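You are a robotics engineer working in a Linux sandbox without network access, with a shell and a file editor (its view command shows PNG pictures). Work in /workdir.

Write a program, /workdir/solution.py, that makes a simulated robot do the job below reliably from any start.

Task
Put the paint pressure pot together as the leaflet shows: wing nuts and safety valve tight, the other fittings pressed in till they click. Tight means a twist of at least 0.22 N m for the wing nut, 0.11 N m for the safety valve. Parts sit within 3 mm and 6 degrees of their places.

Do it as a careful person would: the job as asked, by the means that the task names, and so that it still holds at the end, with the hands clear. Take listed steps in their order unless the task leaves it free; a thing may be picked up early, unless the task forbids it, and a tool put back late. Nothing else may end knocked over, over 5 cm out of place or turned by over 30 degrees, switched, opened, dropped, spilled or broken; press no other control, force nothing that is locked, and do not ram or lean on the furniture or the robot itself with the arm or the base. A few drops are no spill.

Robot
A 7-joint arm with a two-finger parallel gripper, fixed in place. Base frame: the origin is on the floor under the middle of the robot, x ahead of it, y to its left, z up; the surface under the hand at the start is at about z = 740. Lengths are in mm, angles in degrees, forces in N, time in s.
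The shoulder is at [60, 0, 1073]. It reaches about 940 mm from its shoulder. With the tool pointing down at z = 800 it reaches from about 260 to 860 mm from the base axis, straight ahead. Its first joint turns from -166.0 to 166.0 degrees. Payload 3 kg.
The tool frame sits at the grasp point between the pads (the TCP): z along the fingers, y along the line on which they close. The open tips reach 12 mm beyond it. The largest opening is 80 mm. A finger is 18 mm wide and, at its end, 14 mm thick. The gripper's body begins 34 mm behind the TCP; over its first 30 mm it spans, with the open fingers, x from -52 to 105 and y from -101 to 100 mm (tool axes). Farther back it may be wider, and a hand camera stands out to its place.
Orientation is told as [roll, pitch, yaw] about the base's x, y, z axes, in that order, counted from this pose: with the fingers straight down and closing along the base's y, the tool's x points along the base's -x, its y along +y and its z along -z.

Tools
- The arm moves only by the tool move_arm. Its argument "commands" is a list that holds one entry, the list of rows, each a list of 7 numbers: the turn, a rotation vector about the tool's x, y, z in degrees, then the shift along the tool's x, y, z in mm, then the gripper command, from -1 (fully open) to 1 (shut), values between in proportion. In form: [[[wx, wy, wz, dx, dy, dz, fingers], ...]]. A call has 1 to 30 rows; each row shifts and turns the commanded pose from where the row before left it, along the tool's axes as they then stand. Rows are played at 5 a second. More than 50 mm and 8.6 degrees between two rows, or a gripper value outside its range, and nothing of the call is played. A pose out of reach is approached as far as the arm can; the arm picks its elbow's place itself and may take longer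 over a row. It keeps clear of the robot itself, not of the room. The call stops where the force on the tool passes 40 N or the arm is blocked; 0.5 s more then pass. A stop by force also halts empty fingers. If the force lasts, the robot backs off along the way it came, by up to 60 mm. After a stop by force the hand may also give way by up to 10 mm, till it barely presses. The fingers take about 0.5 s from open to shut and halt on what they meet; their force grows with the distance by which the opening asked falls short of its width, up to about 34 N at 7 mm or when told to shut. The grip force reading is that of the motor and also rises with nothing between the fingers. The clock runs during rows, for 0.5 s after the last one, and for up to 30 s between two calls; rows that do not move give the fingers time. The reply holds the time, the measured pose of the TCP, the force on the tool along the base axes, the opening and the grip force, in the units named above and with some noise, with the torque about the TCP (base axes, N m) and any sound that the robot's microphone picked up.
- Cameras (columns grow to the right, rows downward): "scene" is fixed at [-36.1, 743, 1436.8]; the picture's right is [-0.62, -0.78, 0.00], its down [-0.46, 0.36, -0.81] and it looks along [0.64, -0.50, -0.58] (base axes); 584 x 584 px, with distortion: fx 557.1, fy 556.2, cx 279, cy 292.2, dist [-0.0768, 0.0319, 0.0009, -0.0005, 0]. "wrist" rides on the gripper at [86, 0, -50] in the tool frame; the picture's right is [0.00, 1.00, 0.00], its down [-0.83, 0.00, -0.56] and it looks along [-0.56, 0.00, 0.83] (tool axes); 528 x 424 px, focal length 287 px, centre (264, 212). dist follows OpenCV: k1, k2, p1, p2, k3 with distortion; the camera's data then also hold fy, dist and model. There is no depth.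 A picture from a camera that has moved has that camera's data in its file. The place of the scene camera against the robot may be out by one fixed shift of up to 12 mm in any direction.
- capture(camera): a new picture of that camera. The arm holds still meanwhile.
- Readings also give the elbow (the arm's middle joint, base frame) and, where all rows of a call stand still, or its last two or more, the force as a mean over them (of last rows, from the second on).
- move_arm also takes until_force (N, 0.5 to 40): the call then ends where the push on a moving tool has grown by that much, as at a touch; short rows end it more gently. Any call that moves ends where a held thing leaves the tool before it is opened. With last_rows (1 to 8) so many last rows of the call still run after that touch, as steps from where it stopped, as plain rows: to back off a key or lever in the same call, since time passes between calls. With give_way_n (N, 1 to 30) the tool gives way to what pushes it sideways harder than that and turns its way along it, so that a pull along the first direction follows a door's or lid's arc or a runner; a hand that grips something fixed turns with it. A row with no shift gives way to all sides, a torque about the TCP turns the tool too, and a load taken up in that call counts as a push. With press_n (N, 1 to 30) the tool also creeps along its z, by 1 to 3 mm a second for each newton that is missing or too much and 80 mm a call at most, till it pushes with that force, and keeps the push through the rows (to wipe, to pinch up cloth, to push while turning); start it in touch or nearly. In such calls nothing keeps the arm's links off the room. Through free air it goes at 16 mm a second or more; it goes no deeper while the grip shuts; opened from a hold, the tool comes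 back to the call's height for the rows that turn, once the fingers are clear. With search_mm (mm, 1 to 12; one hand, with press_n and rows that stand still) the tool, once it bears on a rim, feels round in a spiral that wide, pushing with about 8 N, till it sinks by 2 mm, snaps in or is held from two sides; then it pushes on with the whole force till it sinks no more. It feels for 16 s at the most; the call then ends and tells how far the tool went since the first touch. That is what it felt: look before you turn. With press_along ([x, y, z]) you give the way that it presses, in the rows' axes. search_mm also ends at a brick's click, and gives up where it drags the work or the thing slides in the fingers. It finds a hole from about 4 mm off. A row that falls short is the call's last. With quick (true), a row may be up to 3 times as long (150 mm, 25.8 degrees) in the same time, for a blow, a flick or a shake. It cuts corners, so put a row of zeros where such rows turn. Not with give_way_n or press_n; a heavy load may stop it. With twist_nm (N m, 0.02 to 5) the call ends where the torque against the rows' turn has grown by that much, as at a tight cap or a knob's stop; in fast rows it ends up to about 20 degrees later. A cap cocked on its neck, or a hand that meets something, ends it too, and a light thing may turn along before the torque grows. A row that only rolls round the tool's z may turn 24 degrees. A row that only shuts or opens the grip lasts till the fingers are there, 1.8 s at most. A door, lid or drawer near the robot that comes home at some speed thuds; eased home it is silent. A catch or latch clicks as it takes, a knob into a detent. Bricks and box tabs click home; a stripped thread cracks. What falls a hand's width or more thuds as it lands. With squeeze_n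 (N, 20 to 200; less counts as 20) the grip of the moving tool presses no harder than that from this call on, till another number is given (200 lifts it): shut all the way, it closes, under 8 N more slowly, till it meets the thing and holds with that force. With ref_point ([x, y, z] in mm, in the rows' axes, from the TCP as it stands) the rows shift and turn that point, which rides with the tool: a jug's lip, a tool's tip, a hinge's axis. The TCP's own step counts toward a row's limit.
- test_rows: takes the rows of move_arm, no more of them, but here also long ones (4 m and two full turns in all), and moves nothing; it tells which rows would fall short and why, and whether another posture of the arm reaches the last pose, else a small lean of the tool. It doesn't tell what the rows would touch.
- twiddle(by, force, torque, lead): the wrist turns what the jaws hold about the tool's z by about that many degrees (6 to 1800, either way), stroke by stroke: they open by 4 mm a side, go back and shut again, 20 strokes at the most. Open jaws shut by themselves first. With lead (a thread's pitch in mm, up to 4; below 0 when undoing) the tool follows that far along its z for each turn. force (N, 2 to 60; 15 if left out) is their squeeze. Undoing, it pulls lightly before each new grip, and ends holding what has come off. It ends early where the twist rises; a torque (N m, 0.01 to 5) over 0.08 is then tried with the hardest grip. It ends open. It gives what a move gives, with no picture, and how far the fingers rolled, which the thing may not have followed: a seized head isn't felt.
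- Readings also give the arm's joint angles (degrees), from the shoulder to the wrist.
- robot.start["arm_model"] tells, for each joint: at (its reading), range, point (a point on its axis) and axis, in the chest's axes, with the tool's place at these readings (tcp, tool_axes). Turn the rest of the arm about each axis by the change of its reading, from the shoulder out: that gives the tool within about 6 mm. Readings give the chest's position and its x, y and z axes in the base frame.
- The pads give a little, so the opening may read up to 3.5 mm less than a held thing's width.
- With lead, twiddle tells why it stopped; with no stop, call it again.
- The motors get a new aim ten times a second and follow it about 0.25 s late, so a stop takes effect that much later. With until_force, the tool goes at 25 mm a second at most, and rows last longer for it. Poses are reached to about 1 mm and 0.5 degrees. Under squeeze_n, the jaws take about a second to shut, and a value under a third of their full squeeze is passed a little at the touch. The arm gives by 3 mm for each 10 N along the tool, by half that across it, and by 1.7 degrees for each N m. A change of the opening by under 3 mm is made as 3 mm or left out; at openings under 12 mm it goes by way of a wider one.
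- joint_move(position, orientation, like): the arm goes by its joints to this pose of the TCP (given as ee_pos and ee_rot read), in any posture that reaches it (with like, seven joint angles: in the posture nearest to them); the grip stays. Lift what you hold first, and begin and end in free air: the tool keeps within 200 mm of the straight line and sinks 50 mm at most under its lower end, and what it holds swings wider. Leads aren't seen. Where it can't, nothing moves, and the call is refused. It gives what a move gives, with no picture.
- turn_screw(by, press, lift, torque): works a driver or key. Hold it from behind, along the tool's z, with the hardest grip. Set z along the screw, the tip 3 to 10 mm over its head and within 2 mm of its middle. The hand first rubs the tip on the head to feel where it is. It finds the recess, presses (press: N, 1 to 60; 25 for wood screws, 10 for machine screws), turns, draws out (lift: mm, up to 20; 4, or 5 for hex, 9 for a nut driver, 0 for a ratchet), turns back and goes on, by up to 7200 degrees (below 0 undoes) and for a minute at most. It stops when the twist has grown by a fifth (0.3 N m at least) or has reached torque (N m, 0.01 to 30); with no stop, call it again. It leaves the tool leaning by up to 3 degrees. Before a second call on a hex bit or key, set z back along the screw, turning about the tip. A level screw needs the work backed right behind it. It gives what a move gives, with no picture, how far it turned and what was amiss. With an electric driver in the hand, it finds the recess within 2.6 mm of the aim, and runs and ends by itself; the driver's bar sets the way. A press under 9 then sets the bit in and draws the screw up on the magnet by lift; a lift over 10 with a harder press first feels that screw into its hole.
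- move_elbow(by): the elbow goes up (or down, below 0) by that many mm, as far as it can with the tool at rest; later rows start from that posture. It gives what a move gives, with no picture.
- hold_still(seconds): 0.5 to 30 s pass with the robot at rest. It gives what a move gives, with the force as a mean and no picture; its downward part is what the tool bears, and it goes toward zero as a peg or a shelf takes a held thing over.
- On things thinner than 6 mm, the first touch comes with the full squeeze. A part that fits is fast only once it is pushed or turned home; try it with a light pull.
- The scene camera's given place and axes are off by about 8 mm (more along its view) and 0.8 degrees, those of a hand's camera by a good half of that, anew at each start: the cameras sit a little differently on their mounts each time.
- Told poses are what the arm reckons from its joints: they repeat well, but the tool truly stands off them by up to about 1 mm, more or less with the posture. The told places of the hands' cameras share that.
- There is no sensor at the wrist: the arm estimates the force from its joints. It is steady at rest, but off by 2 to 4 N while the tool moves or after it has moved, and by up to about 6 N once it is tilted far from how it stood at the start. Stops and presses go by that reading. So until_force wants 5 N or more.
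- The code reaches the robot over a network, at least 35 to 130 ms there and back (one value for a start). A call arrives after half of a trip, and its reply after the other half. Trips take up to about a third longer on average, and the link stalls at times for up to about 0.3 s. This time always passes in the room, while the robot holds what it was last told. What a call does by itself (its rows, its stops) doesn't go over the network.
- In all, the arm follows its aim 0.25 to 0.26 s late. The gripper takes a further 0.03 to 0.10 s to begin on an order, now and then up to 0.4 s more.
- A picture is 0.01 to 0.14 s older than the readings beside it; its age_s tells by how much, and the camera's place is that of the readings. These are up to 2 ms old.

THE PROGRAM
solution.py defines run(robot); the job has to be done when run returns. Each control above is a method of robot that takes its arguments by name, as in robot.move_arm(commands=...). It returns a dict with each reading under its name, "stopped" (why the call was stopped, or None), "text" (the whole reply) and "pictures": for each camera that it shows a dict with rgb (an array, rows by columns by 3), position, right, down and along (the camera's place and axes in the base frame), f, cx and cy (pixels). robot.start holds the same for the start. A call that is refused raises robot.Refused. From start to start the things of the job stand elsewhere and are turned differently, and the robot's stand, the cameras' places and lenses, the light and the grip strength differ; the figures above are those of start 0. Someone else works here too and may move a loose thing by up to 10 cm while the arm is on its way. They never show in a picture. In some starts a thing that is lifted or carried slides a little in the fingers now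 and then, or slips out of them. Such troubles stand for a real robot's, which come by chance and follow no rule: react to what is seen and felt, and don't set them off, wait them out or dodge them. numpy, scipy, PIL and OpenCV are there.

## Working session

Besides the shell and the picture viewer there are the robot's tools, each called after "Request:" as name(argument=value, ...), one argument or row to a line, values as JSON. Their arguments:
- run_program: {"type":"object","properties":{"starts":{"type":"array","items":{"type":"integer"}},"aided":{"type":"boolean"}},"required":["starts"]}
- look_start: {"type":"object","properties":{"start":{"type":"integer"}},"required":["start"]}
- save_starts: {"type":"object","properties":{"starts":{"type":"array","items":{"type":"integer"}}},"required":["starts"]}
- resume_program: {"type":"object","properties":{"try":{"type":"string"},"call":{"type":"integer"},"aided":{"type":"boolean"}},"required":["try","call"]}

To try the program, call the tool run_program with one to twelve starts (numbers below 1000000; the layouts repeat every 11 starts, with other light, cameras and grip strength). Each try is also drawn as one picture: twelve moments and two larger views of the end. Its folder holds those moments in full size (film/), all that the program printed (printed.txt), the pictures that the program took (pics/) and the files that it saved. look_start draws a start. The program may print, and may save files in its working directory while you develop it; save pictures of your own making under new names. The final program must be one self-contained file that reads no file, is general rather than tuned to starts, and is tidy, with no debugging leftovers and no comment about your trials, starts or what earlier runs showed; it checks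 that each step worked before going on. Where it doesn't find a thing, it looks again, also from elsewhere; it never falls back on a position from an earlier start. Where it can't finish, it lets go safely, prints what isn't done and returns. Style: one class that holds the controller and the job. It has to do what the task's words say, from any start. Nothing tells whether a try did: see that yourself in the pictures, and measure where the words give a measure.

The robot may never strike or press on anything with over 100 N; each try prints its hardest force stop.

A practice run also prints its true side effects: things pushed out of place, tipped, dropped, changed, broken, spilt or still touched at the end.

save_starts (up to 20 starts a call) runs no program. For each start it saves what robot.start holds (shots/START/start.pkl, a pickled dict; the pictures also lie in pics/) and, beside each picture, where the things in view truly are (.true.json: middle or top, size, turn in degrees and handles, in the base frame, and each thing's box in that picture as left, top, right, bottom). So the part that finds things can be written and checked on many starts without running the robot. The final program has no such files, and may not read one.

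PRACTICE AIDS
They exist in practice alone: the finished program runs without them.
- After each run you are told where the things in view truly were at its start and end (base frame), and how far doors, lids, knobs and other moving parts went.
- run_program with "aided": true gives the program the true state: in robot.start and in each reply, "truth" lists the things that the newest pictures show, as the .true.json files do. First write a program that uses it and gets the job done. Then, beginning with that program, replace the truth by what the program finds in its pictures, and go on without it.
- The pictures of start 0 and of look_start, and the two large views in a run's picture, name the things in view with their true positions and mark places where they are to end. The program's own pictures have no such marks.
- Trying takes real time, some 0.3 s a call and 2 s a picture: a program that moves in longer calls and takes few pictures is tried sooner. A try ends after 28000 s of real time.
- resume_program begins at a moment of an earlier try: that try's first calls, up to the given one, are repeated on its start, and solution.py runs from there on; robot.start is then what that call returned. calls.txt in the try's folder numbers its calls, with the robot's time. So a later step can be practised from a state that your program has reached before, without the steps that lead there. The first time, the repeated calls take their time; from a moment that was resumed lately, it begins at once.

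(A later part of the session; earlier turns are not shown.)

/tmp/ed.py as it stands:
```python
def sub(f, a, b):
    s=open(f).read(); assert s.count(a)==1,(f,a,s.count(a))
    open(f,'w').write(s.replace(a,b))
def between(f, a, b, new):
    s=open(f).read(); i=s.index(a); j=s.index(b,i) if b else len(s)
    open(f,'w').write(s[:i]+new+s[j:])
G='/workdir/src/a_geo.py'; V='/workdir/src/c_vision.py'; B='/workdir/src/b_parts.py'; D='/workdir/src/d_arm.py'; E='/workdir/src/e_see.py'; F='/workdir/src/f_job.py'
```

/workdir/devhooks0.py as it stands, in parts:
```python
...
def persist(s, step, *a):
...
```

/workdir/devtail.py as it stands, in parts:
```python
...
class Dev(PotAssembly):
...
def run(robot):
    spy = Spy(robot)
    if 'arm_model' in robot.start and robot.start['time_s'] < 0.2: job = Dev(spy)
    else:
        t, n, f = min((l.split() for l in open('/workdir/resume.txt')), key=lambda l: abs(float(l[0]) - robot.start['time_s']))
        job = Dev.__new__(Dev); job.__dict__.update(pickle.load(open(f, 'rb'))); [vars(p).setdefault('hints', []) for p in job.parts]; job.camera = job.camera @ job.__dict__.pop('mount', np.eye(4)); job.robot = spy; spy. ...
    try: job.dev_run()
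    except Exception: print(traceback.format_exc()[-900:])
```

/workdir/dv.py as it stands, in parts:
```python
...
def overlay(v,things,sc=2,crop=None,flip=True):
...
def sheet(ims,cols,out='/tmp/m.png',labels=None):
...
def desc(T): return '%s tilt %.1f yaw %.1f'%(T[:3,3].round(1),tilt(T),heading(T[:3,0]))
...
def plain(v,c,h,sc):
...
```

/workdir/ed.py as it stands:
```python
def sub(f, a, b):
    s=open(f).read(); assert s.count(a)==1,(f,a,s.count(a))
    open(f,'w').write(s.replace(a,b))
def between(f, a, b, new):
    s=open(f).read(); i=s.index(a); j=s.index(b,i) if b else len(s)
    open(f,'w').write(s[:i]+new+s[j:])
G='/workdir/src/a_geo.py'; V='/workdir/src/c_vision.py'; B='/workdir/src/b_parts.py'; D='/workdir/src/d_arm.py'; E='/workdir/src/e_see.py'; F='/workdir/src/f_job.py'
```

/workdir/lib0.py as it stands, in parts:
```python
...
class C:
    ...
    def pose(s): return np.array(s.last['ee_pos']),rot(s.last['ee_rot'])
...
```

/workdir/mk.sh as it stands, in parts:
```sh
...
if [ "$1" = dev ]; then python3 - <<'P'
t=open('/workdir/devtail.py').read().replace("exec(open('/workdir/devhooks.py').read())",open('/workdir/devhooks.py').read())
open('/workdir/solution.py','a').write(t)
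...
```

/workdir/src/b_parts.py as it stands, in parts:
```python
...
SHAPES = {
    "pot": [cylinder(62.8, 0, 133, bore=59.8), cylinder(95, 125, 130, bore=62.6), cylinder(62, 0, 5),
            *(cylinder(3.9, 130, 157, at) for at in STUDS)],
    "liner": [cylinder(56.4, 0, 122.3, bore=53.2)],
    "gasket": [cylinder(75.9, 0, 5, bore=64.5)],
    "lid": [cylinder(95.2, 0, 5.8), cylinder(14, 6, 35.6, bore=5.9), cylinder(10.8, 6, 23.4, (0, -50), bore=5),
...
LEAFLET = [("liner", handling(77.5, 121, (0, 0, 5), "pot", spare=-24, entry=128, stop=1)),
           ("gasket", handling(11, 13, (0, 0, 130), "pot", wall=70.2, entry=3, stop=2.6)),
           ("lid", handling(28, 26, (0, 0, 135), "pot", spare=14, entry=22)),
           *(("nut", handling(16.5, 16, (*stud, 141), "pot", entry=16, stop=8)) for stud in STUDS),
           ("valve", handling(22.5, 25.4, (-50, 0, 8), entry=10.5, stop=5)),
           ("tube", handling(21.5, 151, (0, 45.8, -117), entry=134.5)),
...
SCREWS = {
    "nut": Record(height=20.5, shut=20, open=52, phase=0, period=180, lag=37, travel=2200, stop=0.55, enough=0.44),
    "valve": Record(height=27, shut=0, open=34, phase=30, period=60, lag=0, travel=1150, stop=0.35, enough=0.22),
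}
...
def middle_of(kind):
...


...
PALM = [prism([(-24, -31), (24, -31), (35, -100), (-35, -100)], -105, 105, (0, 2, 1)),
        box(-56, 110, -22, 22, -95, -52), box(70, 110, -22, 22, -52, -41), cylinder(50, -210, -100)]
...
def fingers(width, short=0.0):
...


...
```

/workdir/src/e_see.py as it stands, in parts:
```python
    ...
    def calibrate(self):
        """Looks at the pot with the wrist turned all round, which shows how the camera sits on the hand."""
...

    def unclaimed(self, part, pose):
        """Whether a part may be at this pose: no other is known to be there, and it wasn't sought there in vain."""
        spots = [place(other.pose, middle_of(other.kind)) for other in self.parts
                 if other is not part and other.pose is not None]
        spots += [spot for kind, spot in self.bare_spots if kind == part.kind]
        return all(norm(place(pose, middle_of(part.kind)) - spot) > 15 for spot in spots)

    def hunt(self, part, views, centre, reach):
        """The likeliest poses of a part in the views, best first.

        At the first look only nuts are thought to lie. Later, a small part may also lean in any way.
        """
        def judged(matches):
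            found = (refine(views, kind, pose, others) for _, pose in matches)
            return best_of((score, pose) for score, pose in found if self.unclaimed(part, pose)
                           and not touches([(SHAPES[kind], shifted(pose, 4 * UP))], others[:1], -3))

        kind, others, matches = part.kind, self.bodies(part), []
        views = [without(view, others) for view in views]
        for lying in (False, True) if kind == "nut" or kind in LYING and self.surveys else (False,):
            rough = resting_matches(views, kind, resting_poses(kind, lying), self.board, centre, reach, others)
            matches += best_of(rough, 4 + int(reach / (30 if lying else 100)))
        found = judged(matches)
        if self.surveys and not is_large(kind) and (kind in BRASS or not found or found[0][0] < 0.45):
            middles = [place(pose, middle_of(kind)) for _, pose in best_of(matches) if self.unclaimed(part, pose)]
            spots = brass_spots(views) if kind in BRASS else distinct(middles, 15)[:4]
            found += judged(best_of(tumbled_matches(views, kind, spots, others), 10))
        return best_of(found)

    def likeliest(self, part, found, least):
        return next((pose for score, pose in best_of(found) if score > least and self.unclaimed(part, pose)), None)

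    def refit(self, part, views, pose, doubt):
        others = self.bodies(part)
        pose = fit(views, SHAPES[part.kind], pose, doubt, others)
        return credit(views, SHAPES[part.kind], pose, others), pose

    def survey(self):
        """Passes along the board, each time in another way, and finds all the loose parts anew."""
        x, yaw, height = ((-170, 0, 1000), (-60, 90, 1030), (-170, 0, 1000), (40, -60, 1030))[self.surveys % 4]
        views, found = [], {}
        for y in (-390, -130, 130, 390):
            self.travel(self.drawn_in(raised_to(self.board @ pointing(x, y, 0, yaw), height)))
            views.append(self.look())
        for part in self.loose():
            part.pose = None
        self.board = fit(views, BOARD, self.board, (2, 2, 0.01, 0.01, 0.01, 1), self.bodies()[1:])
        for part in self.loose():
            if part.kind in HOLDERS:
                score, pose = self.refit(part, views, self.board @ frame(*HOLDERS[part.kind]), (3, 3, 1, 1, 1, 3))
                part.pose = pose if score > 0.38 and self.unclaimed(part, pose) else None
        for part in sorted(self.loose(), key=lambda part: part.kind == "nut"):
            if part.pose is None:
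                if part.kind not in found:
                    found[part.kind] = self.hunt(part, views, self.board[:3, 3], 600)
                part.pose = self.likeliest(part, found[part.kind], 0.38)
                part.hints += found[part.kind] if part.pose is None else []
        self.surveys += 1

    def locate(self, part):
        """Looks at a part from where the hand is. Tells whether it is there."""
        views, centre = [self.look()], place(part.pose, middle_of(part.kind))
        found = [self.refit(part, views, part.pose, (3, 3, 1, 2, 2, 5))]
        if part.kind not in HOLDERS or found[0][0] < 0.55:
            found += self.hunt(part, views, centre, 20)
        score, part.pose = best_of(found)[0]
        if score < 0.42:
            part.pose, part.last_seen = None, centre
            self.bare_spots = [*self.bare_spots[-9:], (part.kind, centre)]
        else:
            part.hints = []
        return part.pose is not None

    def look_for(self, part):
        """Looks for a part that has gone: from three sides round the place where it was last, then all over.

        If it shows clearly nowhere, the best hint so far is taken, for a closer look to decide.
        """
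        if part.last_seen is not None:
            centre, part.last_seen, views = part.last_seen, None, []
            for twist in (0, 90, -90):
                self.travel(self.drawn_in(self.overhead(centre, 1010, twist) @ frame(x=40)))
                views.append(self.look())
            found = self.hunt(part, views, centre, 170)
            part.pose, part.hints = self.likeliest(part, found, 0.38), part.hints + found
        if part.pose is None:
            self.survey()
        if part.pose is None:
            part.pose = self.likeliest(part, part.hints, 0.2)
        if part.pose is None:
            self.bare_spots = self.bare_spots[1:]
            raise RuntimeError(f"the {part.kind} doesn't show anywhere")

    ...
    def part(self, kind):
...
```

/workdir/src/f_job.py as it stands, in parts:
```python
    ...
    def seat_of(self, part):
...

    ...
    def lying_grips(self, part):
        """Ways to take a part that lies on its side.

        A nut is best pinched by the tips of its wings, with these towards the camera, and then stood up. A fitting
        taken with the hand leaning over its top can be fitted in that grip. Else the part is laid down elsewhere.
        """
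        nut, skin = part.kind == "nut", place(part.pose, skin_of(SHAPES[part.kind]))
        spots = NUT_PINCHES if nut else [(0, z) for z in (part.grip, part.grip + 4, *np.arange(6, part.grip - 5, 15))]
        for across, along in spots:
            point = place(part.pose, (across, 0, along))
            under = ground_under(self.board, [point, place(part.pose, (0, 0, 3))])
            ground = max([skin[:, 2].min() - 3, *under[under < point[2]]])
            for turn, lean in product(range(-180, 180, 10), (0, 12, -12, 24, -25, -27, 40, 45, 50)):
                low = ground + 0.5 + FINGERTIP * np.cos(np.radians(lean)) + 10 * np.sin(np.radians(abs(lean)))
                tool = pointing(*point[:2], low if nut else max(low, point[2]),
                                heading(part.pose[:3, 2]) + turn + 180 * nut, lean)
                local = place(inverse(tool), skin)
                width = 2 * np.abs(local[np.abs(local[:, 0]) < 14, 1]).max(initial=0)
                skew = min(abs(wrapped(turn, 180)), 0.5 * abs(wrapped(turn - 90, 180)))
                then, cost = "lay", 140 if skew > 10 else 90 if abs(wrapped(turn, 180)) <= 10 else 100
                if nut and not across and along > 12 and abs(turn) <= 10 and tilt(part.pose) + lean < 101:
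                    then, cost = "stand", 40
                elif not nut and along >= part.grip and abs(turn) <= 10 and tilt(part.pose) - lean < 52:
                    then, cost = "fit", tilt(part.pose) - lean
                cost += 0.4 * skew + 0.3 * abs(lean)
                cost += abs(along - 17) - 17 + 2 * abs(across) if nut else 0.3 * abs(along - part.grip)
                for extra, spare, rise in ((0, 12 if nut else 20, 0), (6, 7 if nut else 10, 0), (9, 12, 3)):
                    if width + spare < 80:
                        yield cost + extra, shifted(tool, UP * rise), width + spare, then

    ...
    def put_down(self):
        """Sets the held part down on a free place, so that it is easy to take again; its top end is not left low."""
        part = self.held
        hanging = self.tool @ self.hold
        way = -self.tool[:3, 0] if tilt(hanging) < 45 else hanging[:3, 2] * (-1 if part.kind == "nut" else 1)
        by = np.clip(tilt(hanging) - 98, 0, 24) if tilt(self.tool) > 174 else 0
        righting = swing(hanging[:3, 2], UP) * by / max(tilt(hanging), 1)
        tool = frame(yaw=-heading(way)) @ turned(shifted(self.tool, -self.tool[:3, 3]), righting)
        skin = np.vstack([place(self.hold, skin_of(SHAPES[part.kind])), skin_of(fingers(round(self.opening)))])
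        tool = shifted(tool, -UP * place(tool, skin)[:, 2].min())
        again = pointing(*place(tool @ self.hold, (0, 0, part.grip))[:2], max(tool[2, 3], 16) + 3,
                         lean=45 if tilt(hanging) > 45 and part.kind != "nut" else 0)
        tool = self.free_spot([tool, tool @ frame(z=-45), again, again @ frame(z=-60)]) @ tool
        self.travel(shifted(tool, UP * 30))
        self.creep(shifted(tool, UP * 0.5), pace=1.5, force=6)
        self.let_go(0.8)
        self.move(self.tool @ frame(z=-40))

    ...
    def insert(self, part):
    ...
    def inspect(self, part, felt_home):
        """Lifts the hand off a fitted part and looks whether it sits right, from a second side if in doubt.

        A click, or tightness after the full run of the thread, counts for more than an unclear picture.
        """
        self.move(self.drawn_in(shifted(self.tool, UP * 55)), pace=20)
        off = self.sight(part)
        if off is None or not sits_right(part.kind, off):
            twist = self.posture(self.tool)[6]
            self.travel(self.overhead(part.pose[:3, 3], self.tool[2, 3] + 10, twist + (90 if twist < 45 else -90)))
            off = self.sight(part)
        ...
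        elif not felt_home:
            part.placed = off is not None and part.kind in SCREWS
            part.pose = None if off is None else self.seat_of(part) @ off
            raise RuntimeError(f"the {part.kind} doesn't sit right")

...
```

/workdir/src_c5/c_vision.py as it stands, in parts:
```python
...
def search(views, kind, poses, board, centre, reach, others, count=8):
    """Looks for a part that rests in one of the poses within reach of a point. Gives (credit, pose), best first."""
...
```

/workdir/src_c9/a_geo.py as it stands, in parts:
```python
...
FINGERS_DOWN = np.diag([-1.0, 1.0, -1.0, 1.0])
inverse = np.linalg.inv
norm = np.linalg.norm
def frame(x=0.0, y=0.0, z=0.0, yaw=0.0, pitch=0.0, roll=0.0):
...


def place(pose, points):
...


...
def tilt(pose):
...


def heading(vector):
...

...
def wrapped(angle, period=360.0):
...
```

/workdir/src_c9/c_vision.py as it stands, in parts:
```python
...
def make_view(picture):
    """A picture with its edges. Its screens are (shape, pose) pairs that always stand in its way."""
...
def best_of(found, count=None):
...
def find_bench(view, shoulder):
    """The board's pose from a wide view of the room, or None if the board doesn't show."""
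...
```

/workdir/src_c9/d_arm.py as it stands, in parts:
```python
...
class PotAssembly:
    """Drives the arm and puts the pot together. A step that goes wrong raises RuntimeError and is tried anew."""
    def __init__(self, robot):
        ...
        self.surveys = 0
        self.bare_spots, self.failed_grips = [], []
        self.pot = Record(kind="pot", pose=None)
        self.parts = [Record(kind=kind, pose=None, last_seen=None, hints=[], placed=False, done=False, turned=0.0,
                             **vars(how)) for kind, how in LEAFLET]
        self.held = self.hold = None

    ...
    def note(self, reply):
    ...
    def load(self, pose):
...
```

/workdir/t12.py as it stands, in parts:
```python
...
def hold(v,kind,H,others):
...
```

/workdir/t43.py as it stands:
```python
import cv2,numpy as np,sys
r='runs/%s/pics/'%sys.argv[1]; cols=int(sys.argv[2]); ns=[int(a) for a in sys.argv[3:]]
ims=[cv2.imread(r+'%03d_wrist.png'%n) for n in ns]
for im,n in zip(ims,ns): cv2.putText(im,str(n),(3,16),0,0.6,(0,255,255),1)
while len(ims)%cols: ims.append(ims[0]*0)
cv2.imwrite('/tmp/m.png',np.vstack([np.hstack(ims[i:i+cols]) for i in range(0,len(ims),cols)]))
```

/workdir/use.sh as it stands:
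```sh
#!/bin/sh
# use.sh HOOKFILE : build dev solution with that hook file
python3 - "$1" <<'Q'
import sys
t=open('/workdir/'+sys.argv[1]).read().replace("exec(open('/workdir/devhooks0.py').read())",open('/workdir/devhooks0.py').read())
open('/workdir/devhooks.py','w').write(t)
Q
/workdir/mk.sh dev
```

View /tmp/m.png

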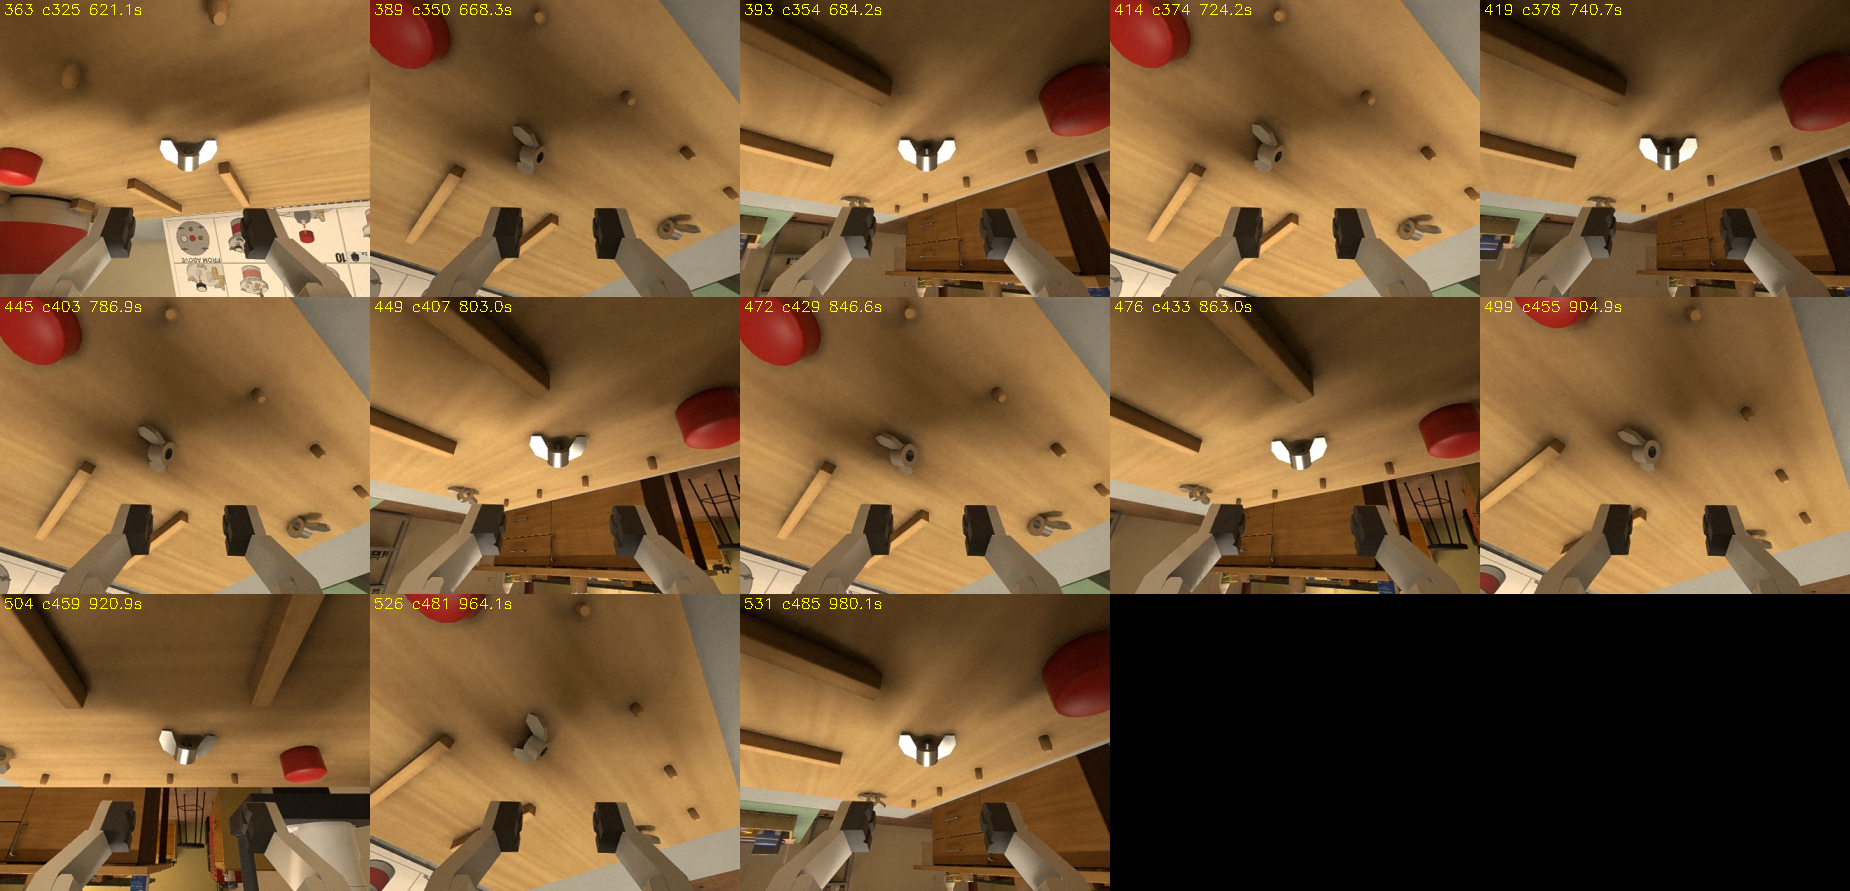

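```bash
cd /workdir && cat > t47.py <<'P'
import glob,re,sys,collections
st=collections.defaultdict(list)
for r in sorted(sum((glob.glob(a) for a in sys.argv[1:]),[])):
    L=open(r+'/log.txt').read().splitlines(); t0=None; pend=None
    for l in L:
        m=re.match(r'\[(\d+)\] locate nut (True|False)(?:.*? t([\d.]+))?',l)
        if m:
            t=float(m[3]) if m[3] else -1
            if pend: st[pend[0]].append((r[5:8]+'_'+r[14:],pend[1],round(t))); pend=None
            t0=t
        m=re.match(r'\[(\d+)\] pick nut op (\S+) hold \[(.*?)\] (.*)',l)
        if m: pk=(int(m[1]),m[2],m[3].split(),m[4])
        if '] stand_up' in l: pend=(('stand',0 if t0<105 else 124),pk)
        if '] put_down' in l and t0 is not None and 'nut' in lastpick: pend=(('lay',0 if t0<105 else 124),pk)
        if '] pick ' in l: lastpick=l
for k,v in st.items():
    print(k,len(v),collections.Counter('up' if 0<=t<20 else 'lost' if t<0 else 'lie' if t<105 else '124' for _,_,t in v))
for k in (('stand',124),):
    for x in st[k]: print(x)
for x in st[('stand',0)]:
    if not 0<=x[2]<20: print('90:',x)
P
python3 t47.py 'runs/03[2-8]*' 'runs/042*' 'runs/043*' | cut -c1-150
```

```text
('stand', 0) 96 Counter({'up': 95, 'lie': 1})
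('lay', 0) 36 Counter({'lie': 33, 'up': 2, '124': 1})
('lay', 124) 4 Counter({'124': 3, 'lie': 1})
('stand', 124) 7 Counter({'124': 5, 'lie': 1, 'up': 1})
('032_67', (360, '40.8', ['-13.8', '0.', '-1.1'], '[0.81, 0.0, 0.59]'), 123)
('032_67', (378, '40.8', ['-13.7', '1.', '-0.8'], '[0.8, -0.0, 0.6]'), 122)
('038_81', (283, '40.0', ['-10.1', '-2.3', '6.2'], '[0.98, 0.15, 0.14]'), 123)
('038_81', (302, '40.7', ['-10.5', '-0.1', '6.4'], '[0.99, 0.0, 0.13]'), 90)
('042_92', (291, '40.6', ['-12.5', '0.2', '6.3'], '[0.99, 0.0, 0.14]'), 122)
('042_92', (317, '40.6', ['-12.6', '-0.2', '6.8'], '[0.99, 0.01, 0.14]'), 122)
('042_92', (343, '40.6', ['-12.7', '0.', '6.7'], '[0.99, 0.0, 0.14]'), 1)
90: ('038_84', (99, '39.6', ['-17.4', '0.1', '4.2'], '[1.0, -0.0, 0.01]'), 89)
```

```bash
cd /workdir && sed -i "s/for k in (('stand',124),):/for k in (('stand',124),('lay',124)):/" t47.py && python3 t47.py 'runs/02[6-9]*' 'runs/03[0-9]*' 'runs/04[0-3]*' 2>&1| cut -c1-150 | tail -22; cat lg.sh; cat resume.txt | tail -3
```

```text
Traceback (most recent call last):
  File "/workdir/t47.py", line 4, in <module>
    L=open(r+'/log.txt').read().splitlines(); t0=None; pend=None
      ~~~~^^^^^^^^^^^^^^
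FileNotFoundError: [Errno 2] No such file or directory: 'runs/039_start81/log.txt'
#!/bin/sh
# lg.sh RUN a b : compact log
grep -v "${X:-refit\|look_at_pot\|feel_\|inspect}" runs/$1/log.txt | awk -v a=${2:-0} -v b=${3:-99999} '{n=substr($1,2,length($1)-2)+0} n>=a && n<=b' | sed -e 's/array//' -e 's/  */ /g' -e 's/\[ /[/g' -e 's/ ,/,/g' | uniq | cut -c1-${W:-135}
/workdir/runs/023_start0/state0024.pkl
```

```bash
cd /workdir && python3 t47.py 'runs/03[0-8]*' 'runs/04[2-3]*' 2>&1| cut -c1-150 | tail -7;  python3 t46.py 044_start130 1141 1400; python3 t43.py 044_start130 3 1172 1220 1287
```

```text
('042_92', (317, '40.6', ['-12.6', '-0.2', '6.8'], '[0.99, 0.01, 0.14]'), 122)
('042_92', (343, '40.6', ['-12.7', '0.', '6.7'], '[0.99, 0.0, 0.14]'), 1)
('032_67', (299, '37.7', ['2.9', '-0.6', '-2.'], '[-0.83, 0.14, 0.53]'), 126)
('032_67', (329, '40.8', ['-11.5', '0.2', '-1.6'], '[0.79, -0.0, 0.61]'), 128)
('032_67', (344, '40.8', ['-13.1', '-0.4', '-1.7'], '[0.8, -0.0, 0.61]'), 126)
('038_81', (465, '40.7', ['11.7', '-0.', '-2.3'], '[-0.84, -0.0, 0.54]'), 90)
90: ('038_84', (99, '39.6', ['-17.4', '0.1', '4.2'], '[1.0, -0.0, 0.01]'), 89)
1141 [519. 461. 825.] lean -0 yaw 21 | 1164 [546. 385. 828.] lean -0 yaw 38 | 1168 [ 514.  360. 1010.] lean -0 yaw 38 | 1172 [ 570.  353. 1010.] lean -0 yaw 129 | 1176 [ 521.  416. 1010.] lean 0 yaw -52 | 1178 [ 695. -246. 1029.] lean 0 yaw -60 | 1181 [ 696.   14. 1030.] lean -0 yaw -60 | 1185 [ 695.  275. 1030.] lean -0 yaw -60 | 1189 [ 655.  499. 1030.] lean -0 yaw -60 | 1194 [427. -86. 813.] lean 12 yaw -5 | 1198 [ 384.  -77. 1009.] lean -0 yaw -13 | 1202 [ 414. -126. 1010.] lean -0 yaw 77 | 1207 [ 432.  -49. 1009.] lean -0 yaw -104 | 1212 [ 485. -245. 1000.] lean -0 yaw -0 | 1216 [ 486.   15. 1000.] lean -0 yaw 0 | 1220 [ 485.  275. 1001.]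 lean -0 yaw 0 | 1224 [ 487.  535. 1000.] lean -0 yaw -0 | 1227 [741. 116. 941.] lean -0 yaw 10 | 1230 [ 711.  110. 1010.] lean -0 yaw 10 | 1234 [ 758.   78. 1011.] lean 0 yaw 100 | 1237 [ 744.  156. 1010.] lean 0 yaw -80 | 1242 [ 595. -245. 1030.] lean -0 yaw 89 | 1246 [ 594.   15. 1031.] lean -0 yaw 90 | 1250 [ 595.  274. 1030.] lean -0 yaw 90 | 1254 [ 596.  535. 1030.] lean -0 yaw 90 | 1258 [ 749. -139.  823.] lean -27 yaw 88 | 1261 [ 734. -120.  825.] lean -0 yaw 78 | 1264 [ 687. -109. 1010.] lean 0 yaw -10 | 1268 [ 720. -155. 1011.] lean -0 yaw 80 | 1271 [ 733.  -76. 1010.] lean -0 yaw -100 | 1275 [ 486. -246.  999.] lean -0 yaw 0 | 1279 [ 486.   15. 1000.] lean 0 yaw -0 | 1283 [ 486.  274. 1001.] lean -0 yaw 0 | 1287 [ 486.  534. 1000.] lean -0 yaw -0 | 1290 [ 692. -300.  824.] lean -9 yaw -92 | 1293 [ 654. -294. 1009.] lean -0 yaw -27 | 1296 [ 671. -347. 1010.] lean -0 yaw 64 | 1300 [ 706. -275. 1011.] lean -0 yaw -116 | 1303 [ 696. -246. 1029.] lean -0 yaw -60 | 1306 [ 695.   15. 1029.] lean -0 yaw -60 | 1310 [ 695.  274. 1030.] lean -0 yaw -60 | 1314 [ 655.  499. 1029.] lean -0 yaw -60 | 1318 [437.   1. 824.] lean -0 yaw 5 | 1322 [ 398.    0. 1010.] lean -0 yaw 0 | 1326 [ 438.  -39. 1010.] lean -0 yaw 90 | 1331 [ 438.   41. 1010.] lean 0 yaw -90 | 1335 [ 487. -245. 1000.] lean -0 yaw 0 | 1339 [486.  15. 999.] lean -0 yaw -0 | 1343 [ 486.  275. 1000.] lean -0 yaw 0 | 1347 [ 487.  534. 1001.] lean -0 yaw -0 | 1350 [605. 570. 940.] lean -0 yaw 46 | 1357 [ 596. -245. 1030.] lean -0 yaw 90 | 1361 [ 597.   14. 1030.] lean -0 yaw 90 | 1365 [ 595.  274. 1030.] lean -0 yaw 90 | 1369 [ 596.  534. 1030.] lean -0 yaw 90 | 1373 [ 573.  530. 1010.] lean -0 yaw 46 | 1377 [ 629.  531. 1010.] lean -0 yaw 136 | 1381 [ 572.  587. 1010.] lean -0 yaw -44 | 1386 [ 487. -245. 1000.] lean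 0 yaw 0 | 1390 [ 486.   15. 1000.] lean -0 yaw 0 | 1394 [ 486.  274. 1001.] lean -0 yaw 0 | 1398 [ 487.  534. 1001.] lean 0 yaw -0 | 
```

View /tmp/m.png

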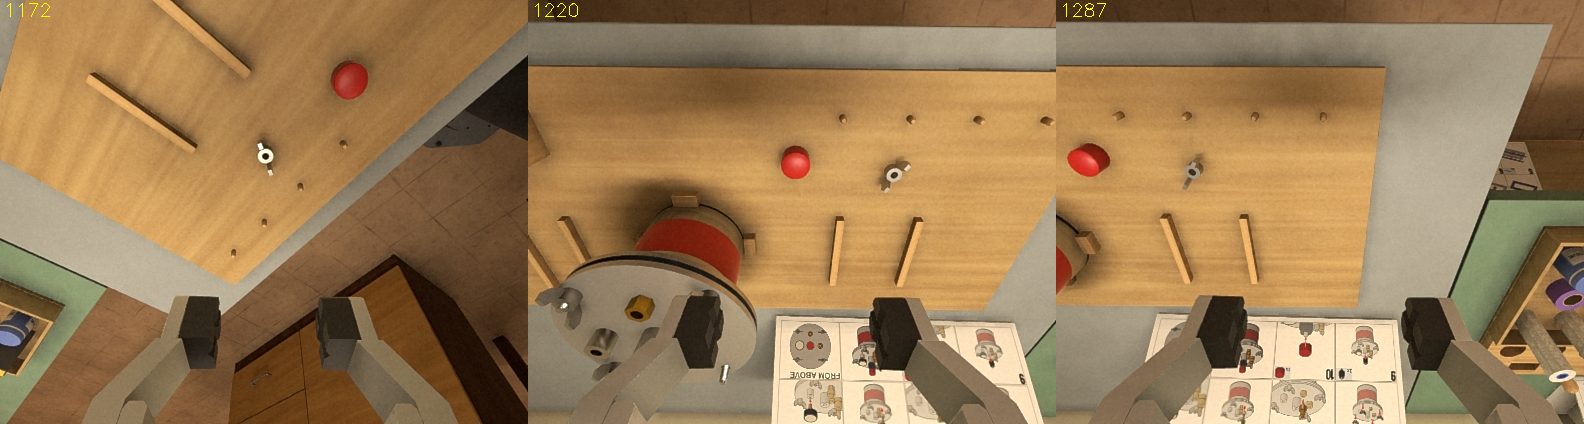

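```bash
cd /workdir && cat > cl.py <<'P'
"""views of a clean run, with its calibration redone offline"""
from dv import *
import re,os
exec(compile(''.join(open(f).read() for f in sorted(glob.glob('/workdir/src/[d-f]_*.py'))),'x','exec'))
def pic(r,n,cam='wrist'):
    d=json.load(open('/workdir/runs/%s/pics/%03d_%s.json'%(r,n,cam))); d['rgb']=cv2.imread('/workdir/runs/%s/pics/%03d_%s.png'%(r,n,cam))[...,::-1]; return d
def bursts(r):
    ns=sorted(int(re.search(r'(\d+)_wrist',f)[1]) for f in glob.glob('/workdir/runs/%s/pics/*_wrist.png'%r)); B=[]
    for n in ns[1:]:
        if B and B[-1][-1]==n-1: B[-1].append(n)
        else: B.append([n])
    return B
NOM=np.eye(4); NOM[:3,:3]=np.array([[0,1,0],[-0.829,0,-0.5592],[-0.5592,0,0.829]]).T; NOM[:3,3]=86,0,-50
def cview(s,r,n,opening=52):
    b=next(b for b in bursts(r) if n in b); P=[pic(r,k) for k in b]; v=make_view({**P[-1],'rgb':np.mean([p['rgb'] for p in P],0)})
    v.tool=v.pose@inverse(s.nominal); v.pose=v.tool@s.camera; v.screens=[(fingers(opening-1),v.tool),(PALM[:1],v.tool)]; return v
def job(r):
    f='/tmp/cal_%s.pkl'%r
    s=PotAssembly.__new__(PotAssembly); s.shoulder=np.array([60.,0,1073]); s.surveys=1; s.bare_spots=[]; s.failed_grips=[]; s.held=s.hold=None; s.width=s.opening=80.; s.clicked=False
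    s.pot=Record(kind='pot',pose=None); s.parts=[Record(kind=k,pose=None,last_seen=None,hints=[],placed=False,done=False,turned=0.,**vars(h)) for k,h in LEAFLET]
    v0=make_view(pic(r,0)); s.nominal=NOM.copy(); s.nominal[:3,:3]=(frame(yaw=heading(-(v0.pose@inverse(NOM))[:3,0])).T@FINGERS_DOWN*0+np.eye(4))[:3,:3]@NOM[:3,:3]
    s.camera=s.nominal; s.tool=v0.pose@inverse(NOM)
    if os.path.exists(f): s.camera,s.board=pickle.load(open(f,'rb')); s.pot.pose=s.board; return s
    B=iter(bursts(r)); s.look=lambda: cview(s,r,next(B)[0],80); s.move=lambda *a,**k:None
    s.find_board=lambda: find_bench(make_view(pic(r,1,'scene')),s.shoulder)
    s.calibrate(); del s.look,s.move,s.find_board
    pickle.dump((s.camera,s.board),open(f,'wb')); return s
P
cat > t48.py <<'P'
from cl import *
r='044_start130'; s=job(r); print(s.camera[:3,3],desc(s.board))
v=cview(s,r,1164,36); nut=s.parts[6]
for yaw in (38+0,):
    nut.pose=frame(546,385,752,yaw)
    print(s.refit(nut,[v],nut.pose,(3,3,1,2,2,5))[0],[(round(a,2),desc(p)) for a,p in s.hunt(nut,[v],place(nut.pose,middle_of('nut')),20)[:5]])
vs=[cview(s,r,n,36) for n in (1168,1172,1176)]
F=s.hunt(nut,vs,np.array([546,385,760.]),170); print([(round(a,2),desc(p)) for a,p in F[:3]])
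print(s.refit(nut,[v],F[0][1],(3,3,1,2,2,5)), v.faint)
sheet([plain(v,F[0][1][:3,3],200,3),overlay(v,[(SHAPES['nut'],s.refit(nut,[v],F[0][1],(3,3,1,2,2,5))[1])],3,(F[0][1][:3,3],200))],2)
P
python3 t48.py
```

```text
[ 86.05  -2.39 -53.91] [655.5 144.2 752. ] tilt 0.0 yaw 0.0
0.37610889234933836 [(0.75, '[546.4 387.5 751.7] tilt 1.0 yaw 148.9'), (0.75, '[546.5 387.5 751.6] tilt 1.0 yaw 148.8'), (0.39, '[542.1 381.6 764.1] tilt 119.4 yaw 144.1'), (0.3, '[542.4 384.1 767.7] tilt 132.4 yaw 131.0'), (0.27, '[537.5 395.  751.5] tilt 3.5 yaw 128.9')]
[(0.62, '[545.8 388.1 751.6] tilt 1.5 yaw 148.9'), (0.62, '[545.9 388.1 751.6] tilt 1.6 yaw 148.9'), (0.62, '[545.9 388.1 751.6] tilt 1.5 yaw 148.9')]
(0.7520748402282785, array([[ -0.85,  -0.52,  -0.01, 546.54],
       [  0.52,  -0.85,  -0.02, 387.58],
       [  0.  ,  -0.02,   1.  , 751.59],
       [  0.  ,   0.  ,   0.  ,   1.  ]])) 0.18297724425792694
```

View /tmp/m.png

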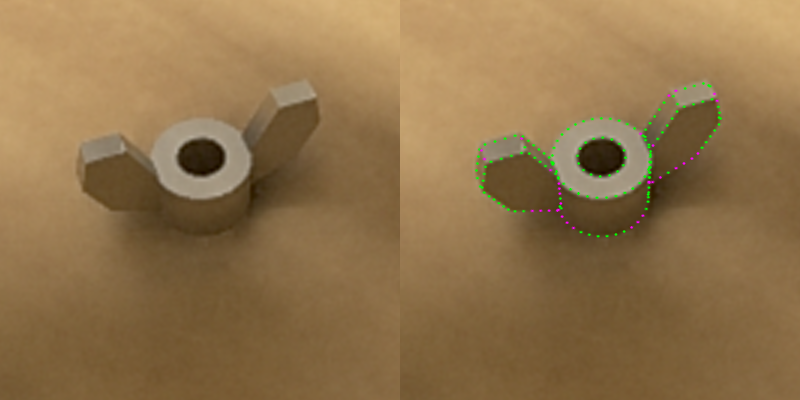

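```bash
cd /workdir && python3 t46.py 044_start130 995 1075; python3 t42.py 044_start130 995 1070 1 5 0.7
```

```text
1000 [546. 384. 828.] lean -0 yaw 53 | 1005 [562. 367. 825.] lean -0 yaw 137 | 1026 [ 483. -246.  999.] lean -1 yaw -0 | 1032 [ 486.   15. 1000.] lean -0 yaw -0 | 1036 [ 486.  274. 1000.] lean 0 yaw 0 | 1040 [ 488.  535. 1000.] lean -0 yaw -0 | 1043 [542. 387. 828.] lean -0 yaw -53 | 1047 [ 512.  363. 1011.] lean -0 yaw 39 | 1051 [ 567.  357. 1009.] lean -0 yaw 129 | 1056 [ 518.  418. 1010.] lean -0 yaw -51 | 1059 [567. 319. 828.] lean -0 yaw -53 | 1066 [566. 321. 789.] lean -0 yaw -53 | 1070 [598.  87. 938.] lean -1 yaw 59 | []
```

View /tmp/m.png

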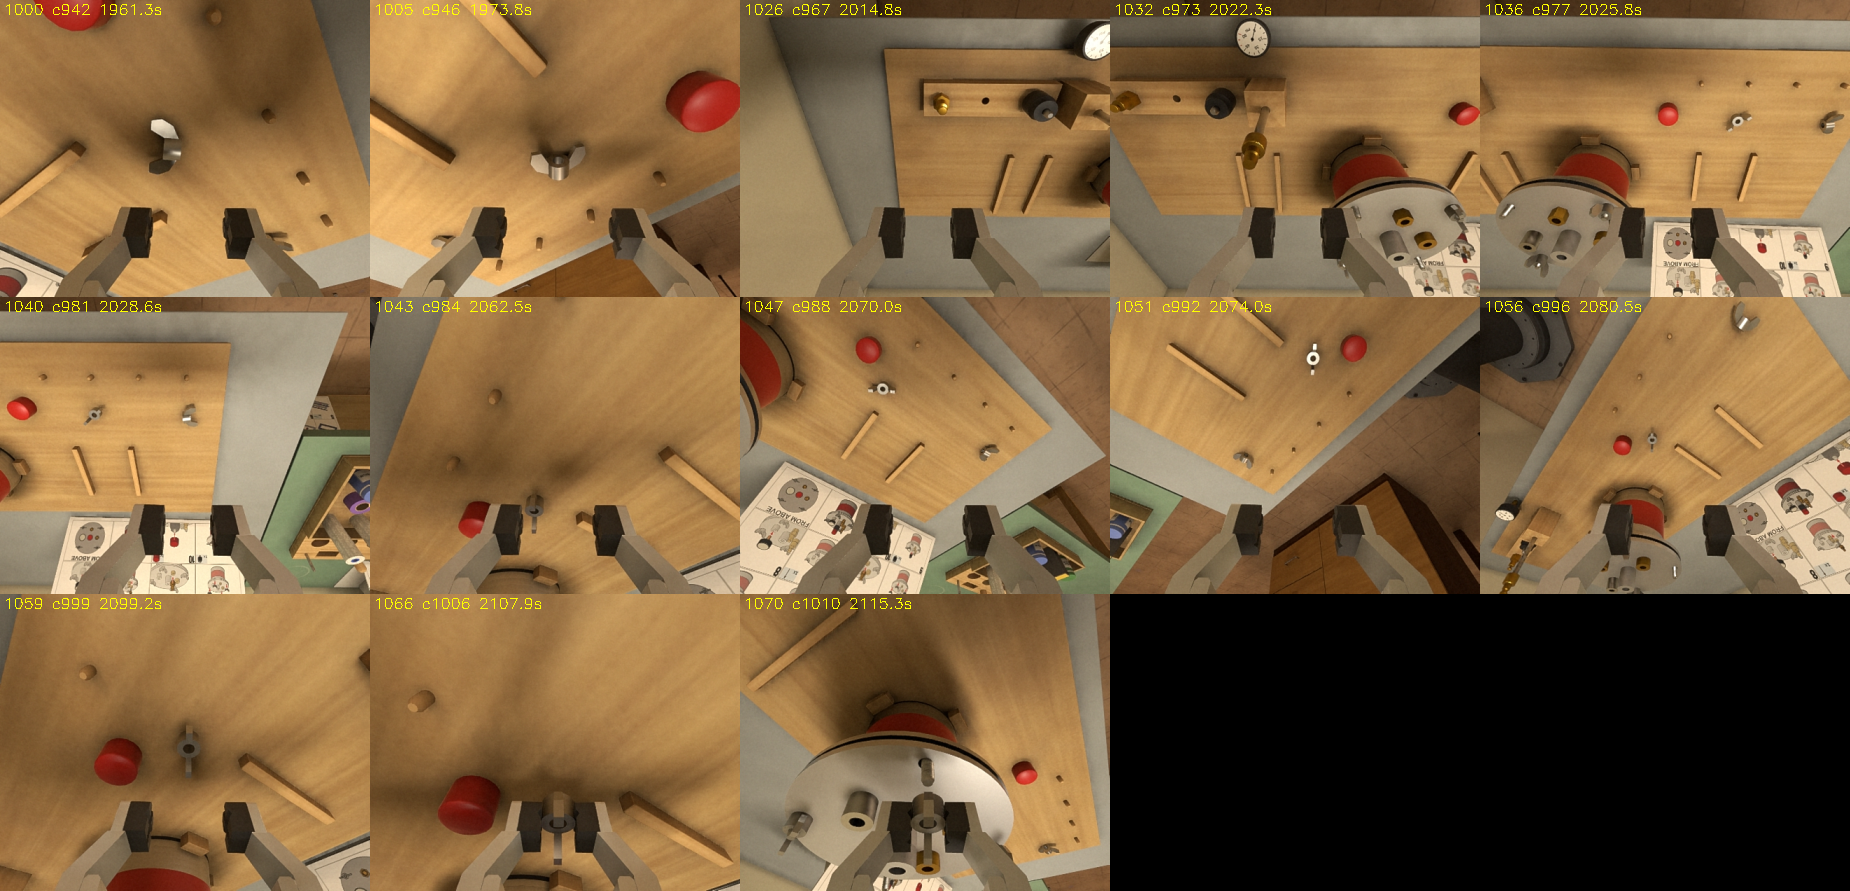

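```bash
cd /workdir && python3 - <<'P'
exec(open('/workdir/ed.py').read())
between(E,"    def unclaimed(self","    def hunt(",'''    def unclaimed(self, part, pose):
        """Whether no other part is known to be at this pose."""
        return all(norm(place(pose, middle_of(part.kind)) - place(other.pose, middle_of(other.kind))) > 15
                   for other in self.parts if other is not part and other.pose is not None)

''')
between(E,"    def likeliest(self","    def refit(",'''    def adopt(self, part, found, least):
        """Gives a part the likeliest pose found, if that is good enough. Each vain look at a place counts against it."""
        def doubt(pose):
            return 0.15 * sum(norm(place(pose, middle_of(part.kind)) - spot) < 15 for spot in part.bare_spots)

        found = [(score - doubt(pose), pose) for score, pose in found if self.unclaimed(part, pose)]
        part.pose = best_of([(least, None), *found])[0][1]

''')
sub(E,'''                part.pose = self.likeliest(part, found[part.kind], 0.38)
                part.hints += found[part.kind] if part.pose is None else []
''','''                self.adopt(part, found[part.kind], 0.38)
                part.hints += [hint for hint in found[part.kind] if hint[0] <= 0.38]
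''')
sub(E,'''            self.bare_spots = [*self.bare_spots[-9:], (part.kind, centre)]
        else:
            part.hints = []
''','''            part.bare_spots.append(centre)
        else:
            part.hints, part.bare_spots = [], []
''')
sub(E,'''            part.pose, part.hints = self.likeliest(part, found, 0.38), part.hints + found
''','''            self.adopt(part, found, 0.38)
            part.hints += found
''')
sub(E,'''            part.pose = self.likeliest(part, part.hints, 0.2)
        if part.pose is None:
            self.bare_spots = self.bare_spots[1:]
''','''            self.adopt(part, part.hints, 0.2)
        if part.pose is None:
''')
sub(D,"self.bare_spots, self.failed_grips = [], []","self.failed_grips = []")
sub(D,'''        self.parts = [Record(kind=kind, pose=None, last_seen=None, hints=[], placed=False, done=False, turned=0.0,
                             **vars(how)) for kind, how in LEAFLET]''','''        self.parts = [Record(kind=kind, pose=None, last_seen=None, hints=[], bare_spots=[], placed=False, done=False,
                             turned=0.0, **vars(how)) for kind, how in LEAFLET]''')
sub(F,'''"lay", 140 if skew > 10 else 90 if abs(wrapped(turn, 180)) <= 10 else 100''','''"lay", 140 if skew > 10 else 80 if abs(turn) <= 10 else 90 if abs(turn) >= 170 else 100''')
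sub(F,"tilt(part.pose) + lean < 101","tilt(part.pose) + lean < 94")
sub(F,'''        by = np.clip(tilt(hanging) - 98, 0, 24) if tilt(self.tool) > 174 else 0
''','''        most = 0 if tilt(self.tool) < 174 else 34 if self.hold[0, 2] > 0.7 else 24
        by = np.clip(tilt(hanging) - 92, 0, most)
''')
sub(F,'''            part.placed = off is not None and part.kind in SCREWS
''','''            part.placed, part.last_seen = off is not None and part.kind in SCREWS, part.pose[:3, 3]
''')
P
sed -i 's/hints=\[\],/hints=[],bare_spots=[],/' cl.py
cat > devhooks_cl.py <<'P'
exec(open('/workdir/devhooks0.py').read())
def fresh(spy):
    run_, k, n, stop = open('/workdir/cl.txt').read().split()
    job = Dev.__new__(Dev); job.robot = spy; spy.n = int(n); job.clicked = False; job.note(spy.start)
    job.shoulder = np.array([60., 0, 1073]); job.camera, job.board = pickle.load(open('/workdir/cal_%s.pkl' % run_, 'rb'))
    job.width = job.opening; job.surveys = 0; job.failed_grips = []; job.held = job.hold = None
    job.pot = Record(kind='pot', pose=job.board)
    job.parts = [Record(kind=kind, pose=None, last_seen=None, hints=[], bare_spots=[], placed=False, done=False, turned=0.0, **vars(how)) for kind, how in LEAFLET]
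    for p in job.parts[:int(k)]: p.pose = job.seat_of(p); p.placed = p.done = True
    PotAssembly.persist(job, job.survey)
    for p in job.parts[int(stop):]: p.done = True
    return job
P
python3 - <<'P'
s=open('/workdir/devtail.py').read()
s=s.replace("    else:\n        t, n, f","    elif 'fresh' in globals(): job = fresh(spy)\n    else:\n        t, n, f")
s=s.replace("[vars(p).setdefault('hints', []) for p in job.parts]","[(vars(p).setdefault('hints', []), vars(p).setdefault('bare_spots', [])) for p in job.parts]")
open('/workdir/devtail.py','w').write(s)
P
python3 - <<'P'
import sys; sys.path.insert(0,'/workdir')
from cl import *
s=job('044_start130'); print(s.camera[:3,3]); pickle.dump((s.camera,s.board),open('/workdir/cal_044_start130.pkl','wb'))
P
echo "044_start130 5 350 7" > cl.txt; ./use.sh devhooks_cl.py; awk 'length>120{print FILENAME": "FNR": "length}' src/*.py
```

```text
[ 86.05  -2.39 -53.91]
src/e_see.py: 81: 121
```

Request:
resume_program(
  try="044_start130",
  call=350,
  aided=true,
)

```text
start 130: the program ran to its end; ended at 1167 s after 232 calls; force stops 0; side effects: none; picture: runs/047_start130/film.png
truly, at the start (base frame, mm): pot liner middle [686.0, -330.0, 809.0], turned -133.0 degrees; lid gasket middle [696.0, -55.0, 766.0], turned -90.0 degrees; pot lid middle [671.0, 385.0, 782.0], turned -90.0 degrees; wing nut middle [532.0, 418.0, 760.0], turned -100.0 degrees; wing nut middle [545.0, 540.0, 760.0], turned -171.0 degrees; wing nut middle [471.0, 552.0, 760.0], turned -3.0 degrees; wing nut middle [455.0, 293.0, 760.0], turned 86.0 degrees; pickup tube middle [506.0, -25.0, 837.0], turned -90.0 degrees; air regulator middle [506.0, -90.0, 789.0], turned -90.0 degrees; regulator knob middle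 [533.0, 277.0, 763.0], turned -84.0 degrees; pressure gauge middle [428.0, -38.0, 761.0], turned -65.0 degrees; safety valve middle [506.0, -225.0, 785.0], turned -90.0 degrees
truly, at the end (base frame, mm): pot liner middle [656.0, 145.0, 818.0], turned 9.0 degrees; pot lid middle [657.0, 145.0, 905.0], turned -90.0 degrees; wing nut middle [597.0, 87.0, 904.0], turned 26.0 degrees; wing nut middle [715.0, 204.0, 904.0], turned 31.0 degrees; wing nut middle [715.0, 86.0, 904.0], turned 23.0 degrees; wing nut middle [598.0, 204.0, 904.0], turned 34.0 degrees; pickup tube middle [506.0, -25.0, 837.0], turned -90.0 degrees; air regulator middle [506.0, -90.0, 789.0], turned -90.0 degrees; regulator knob middle [533.0, 277.0, 763.0], turned -84.0 degrees; pressure gauge middle [428.0, -38.0, 761.0], turned -65.0 degrees; safety valve middle [506.0, -225.0, 785.0], turned -90.0 degrees; pressure pot middle [656.0, 145.0, 831.0], turned -90.0 degrees; paint pot board middle [621.0, 145.0, 776.0], turned -90.0 degrees; leaflet middle [933.0, 456.0, 873.0], turned -92.0 degrees
The pot is put together.
```

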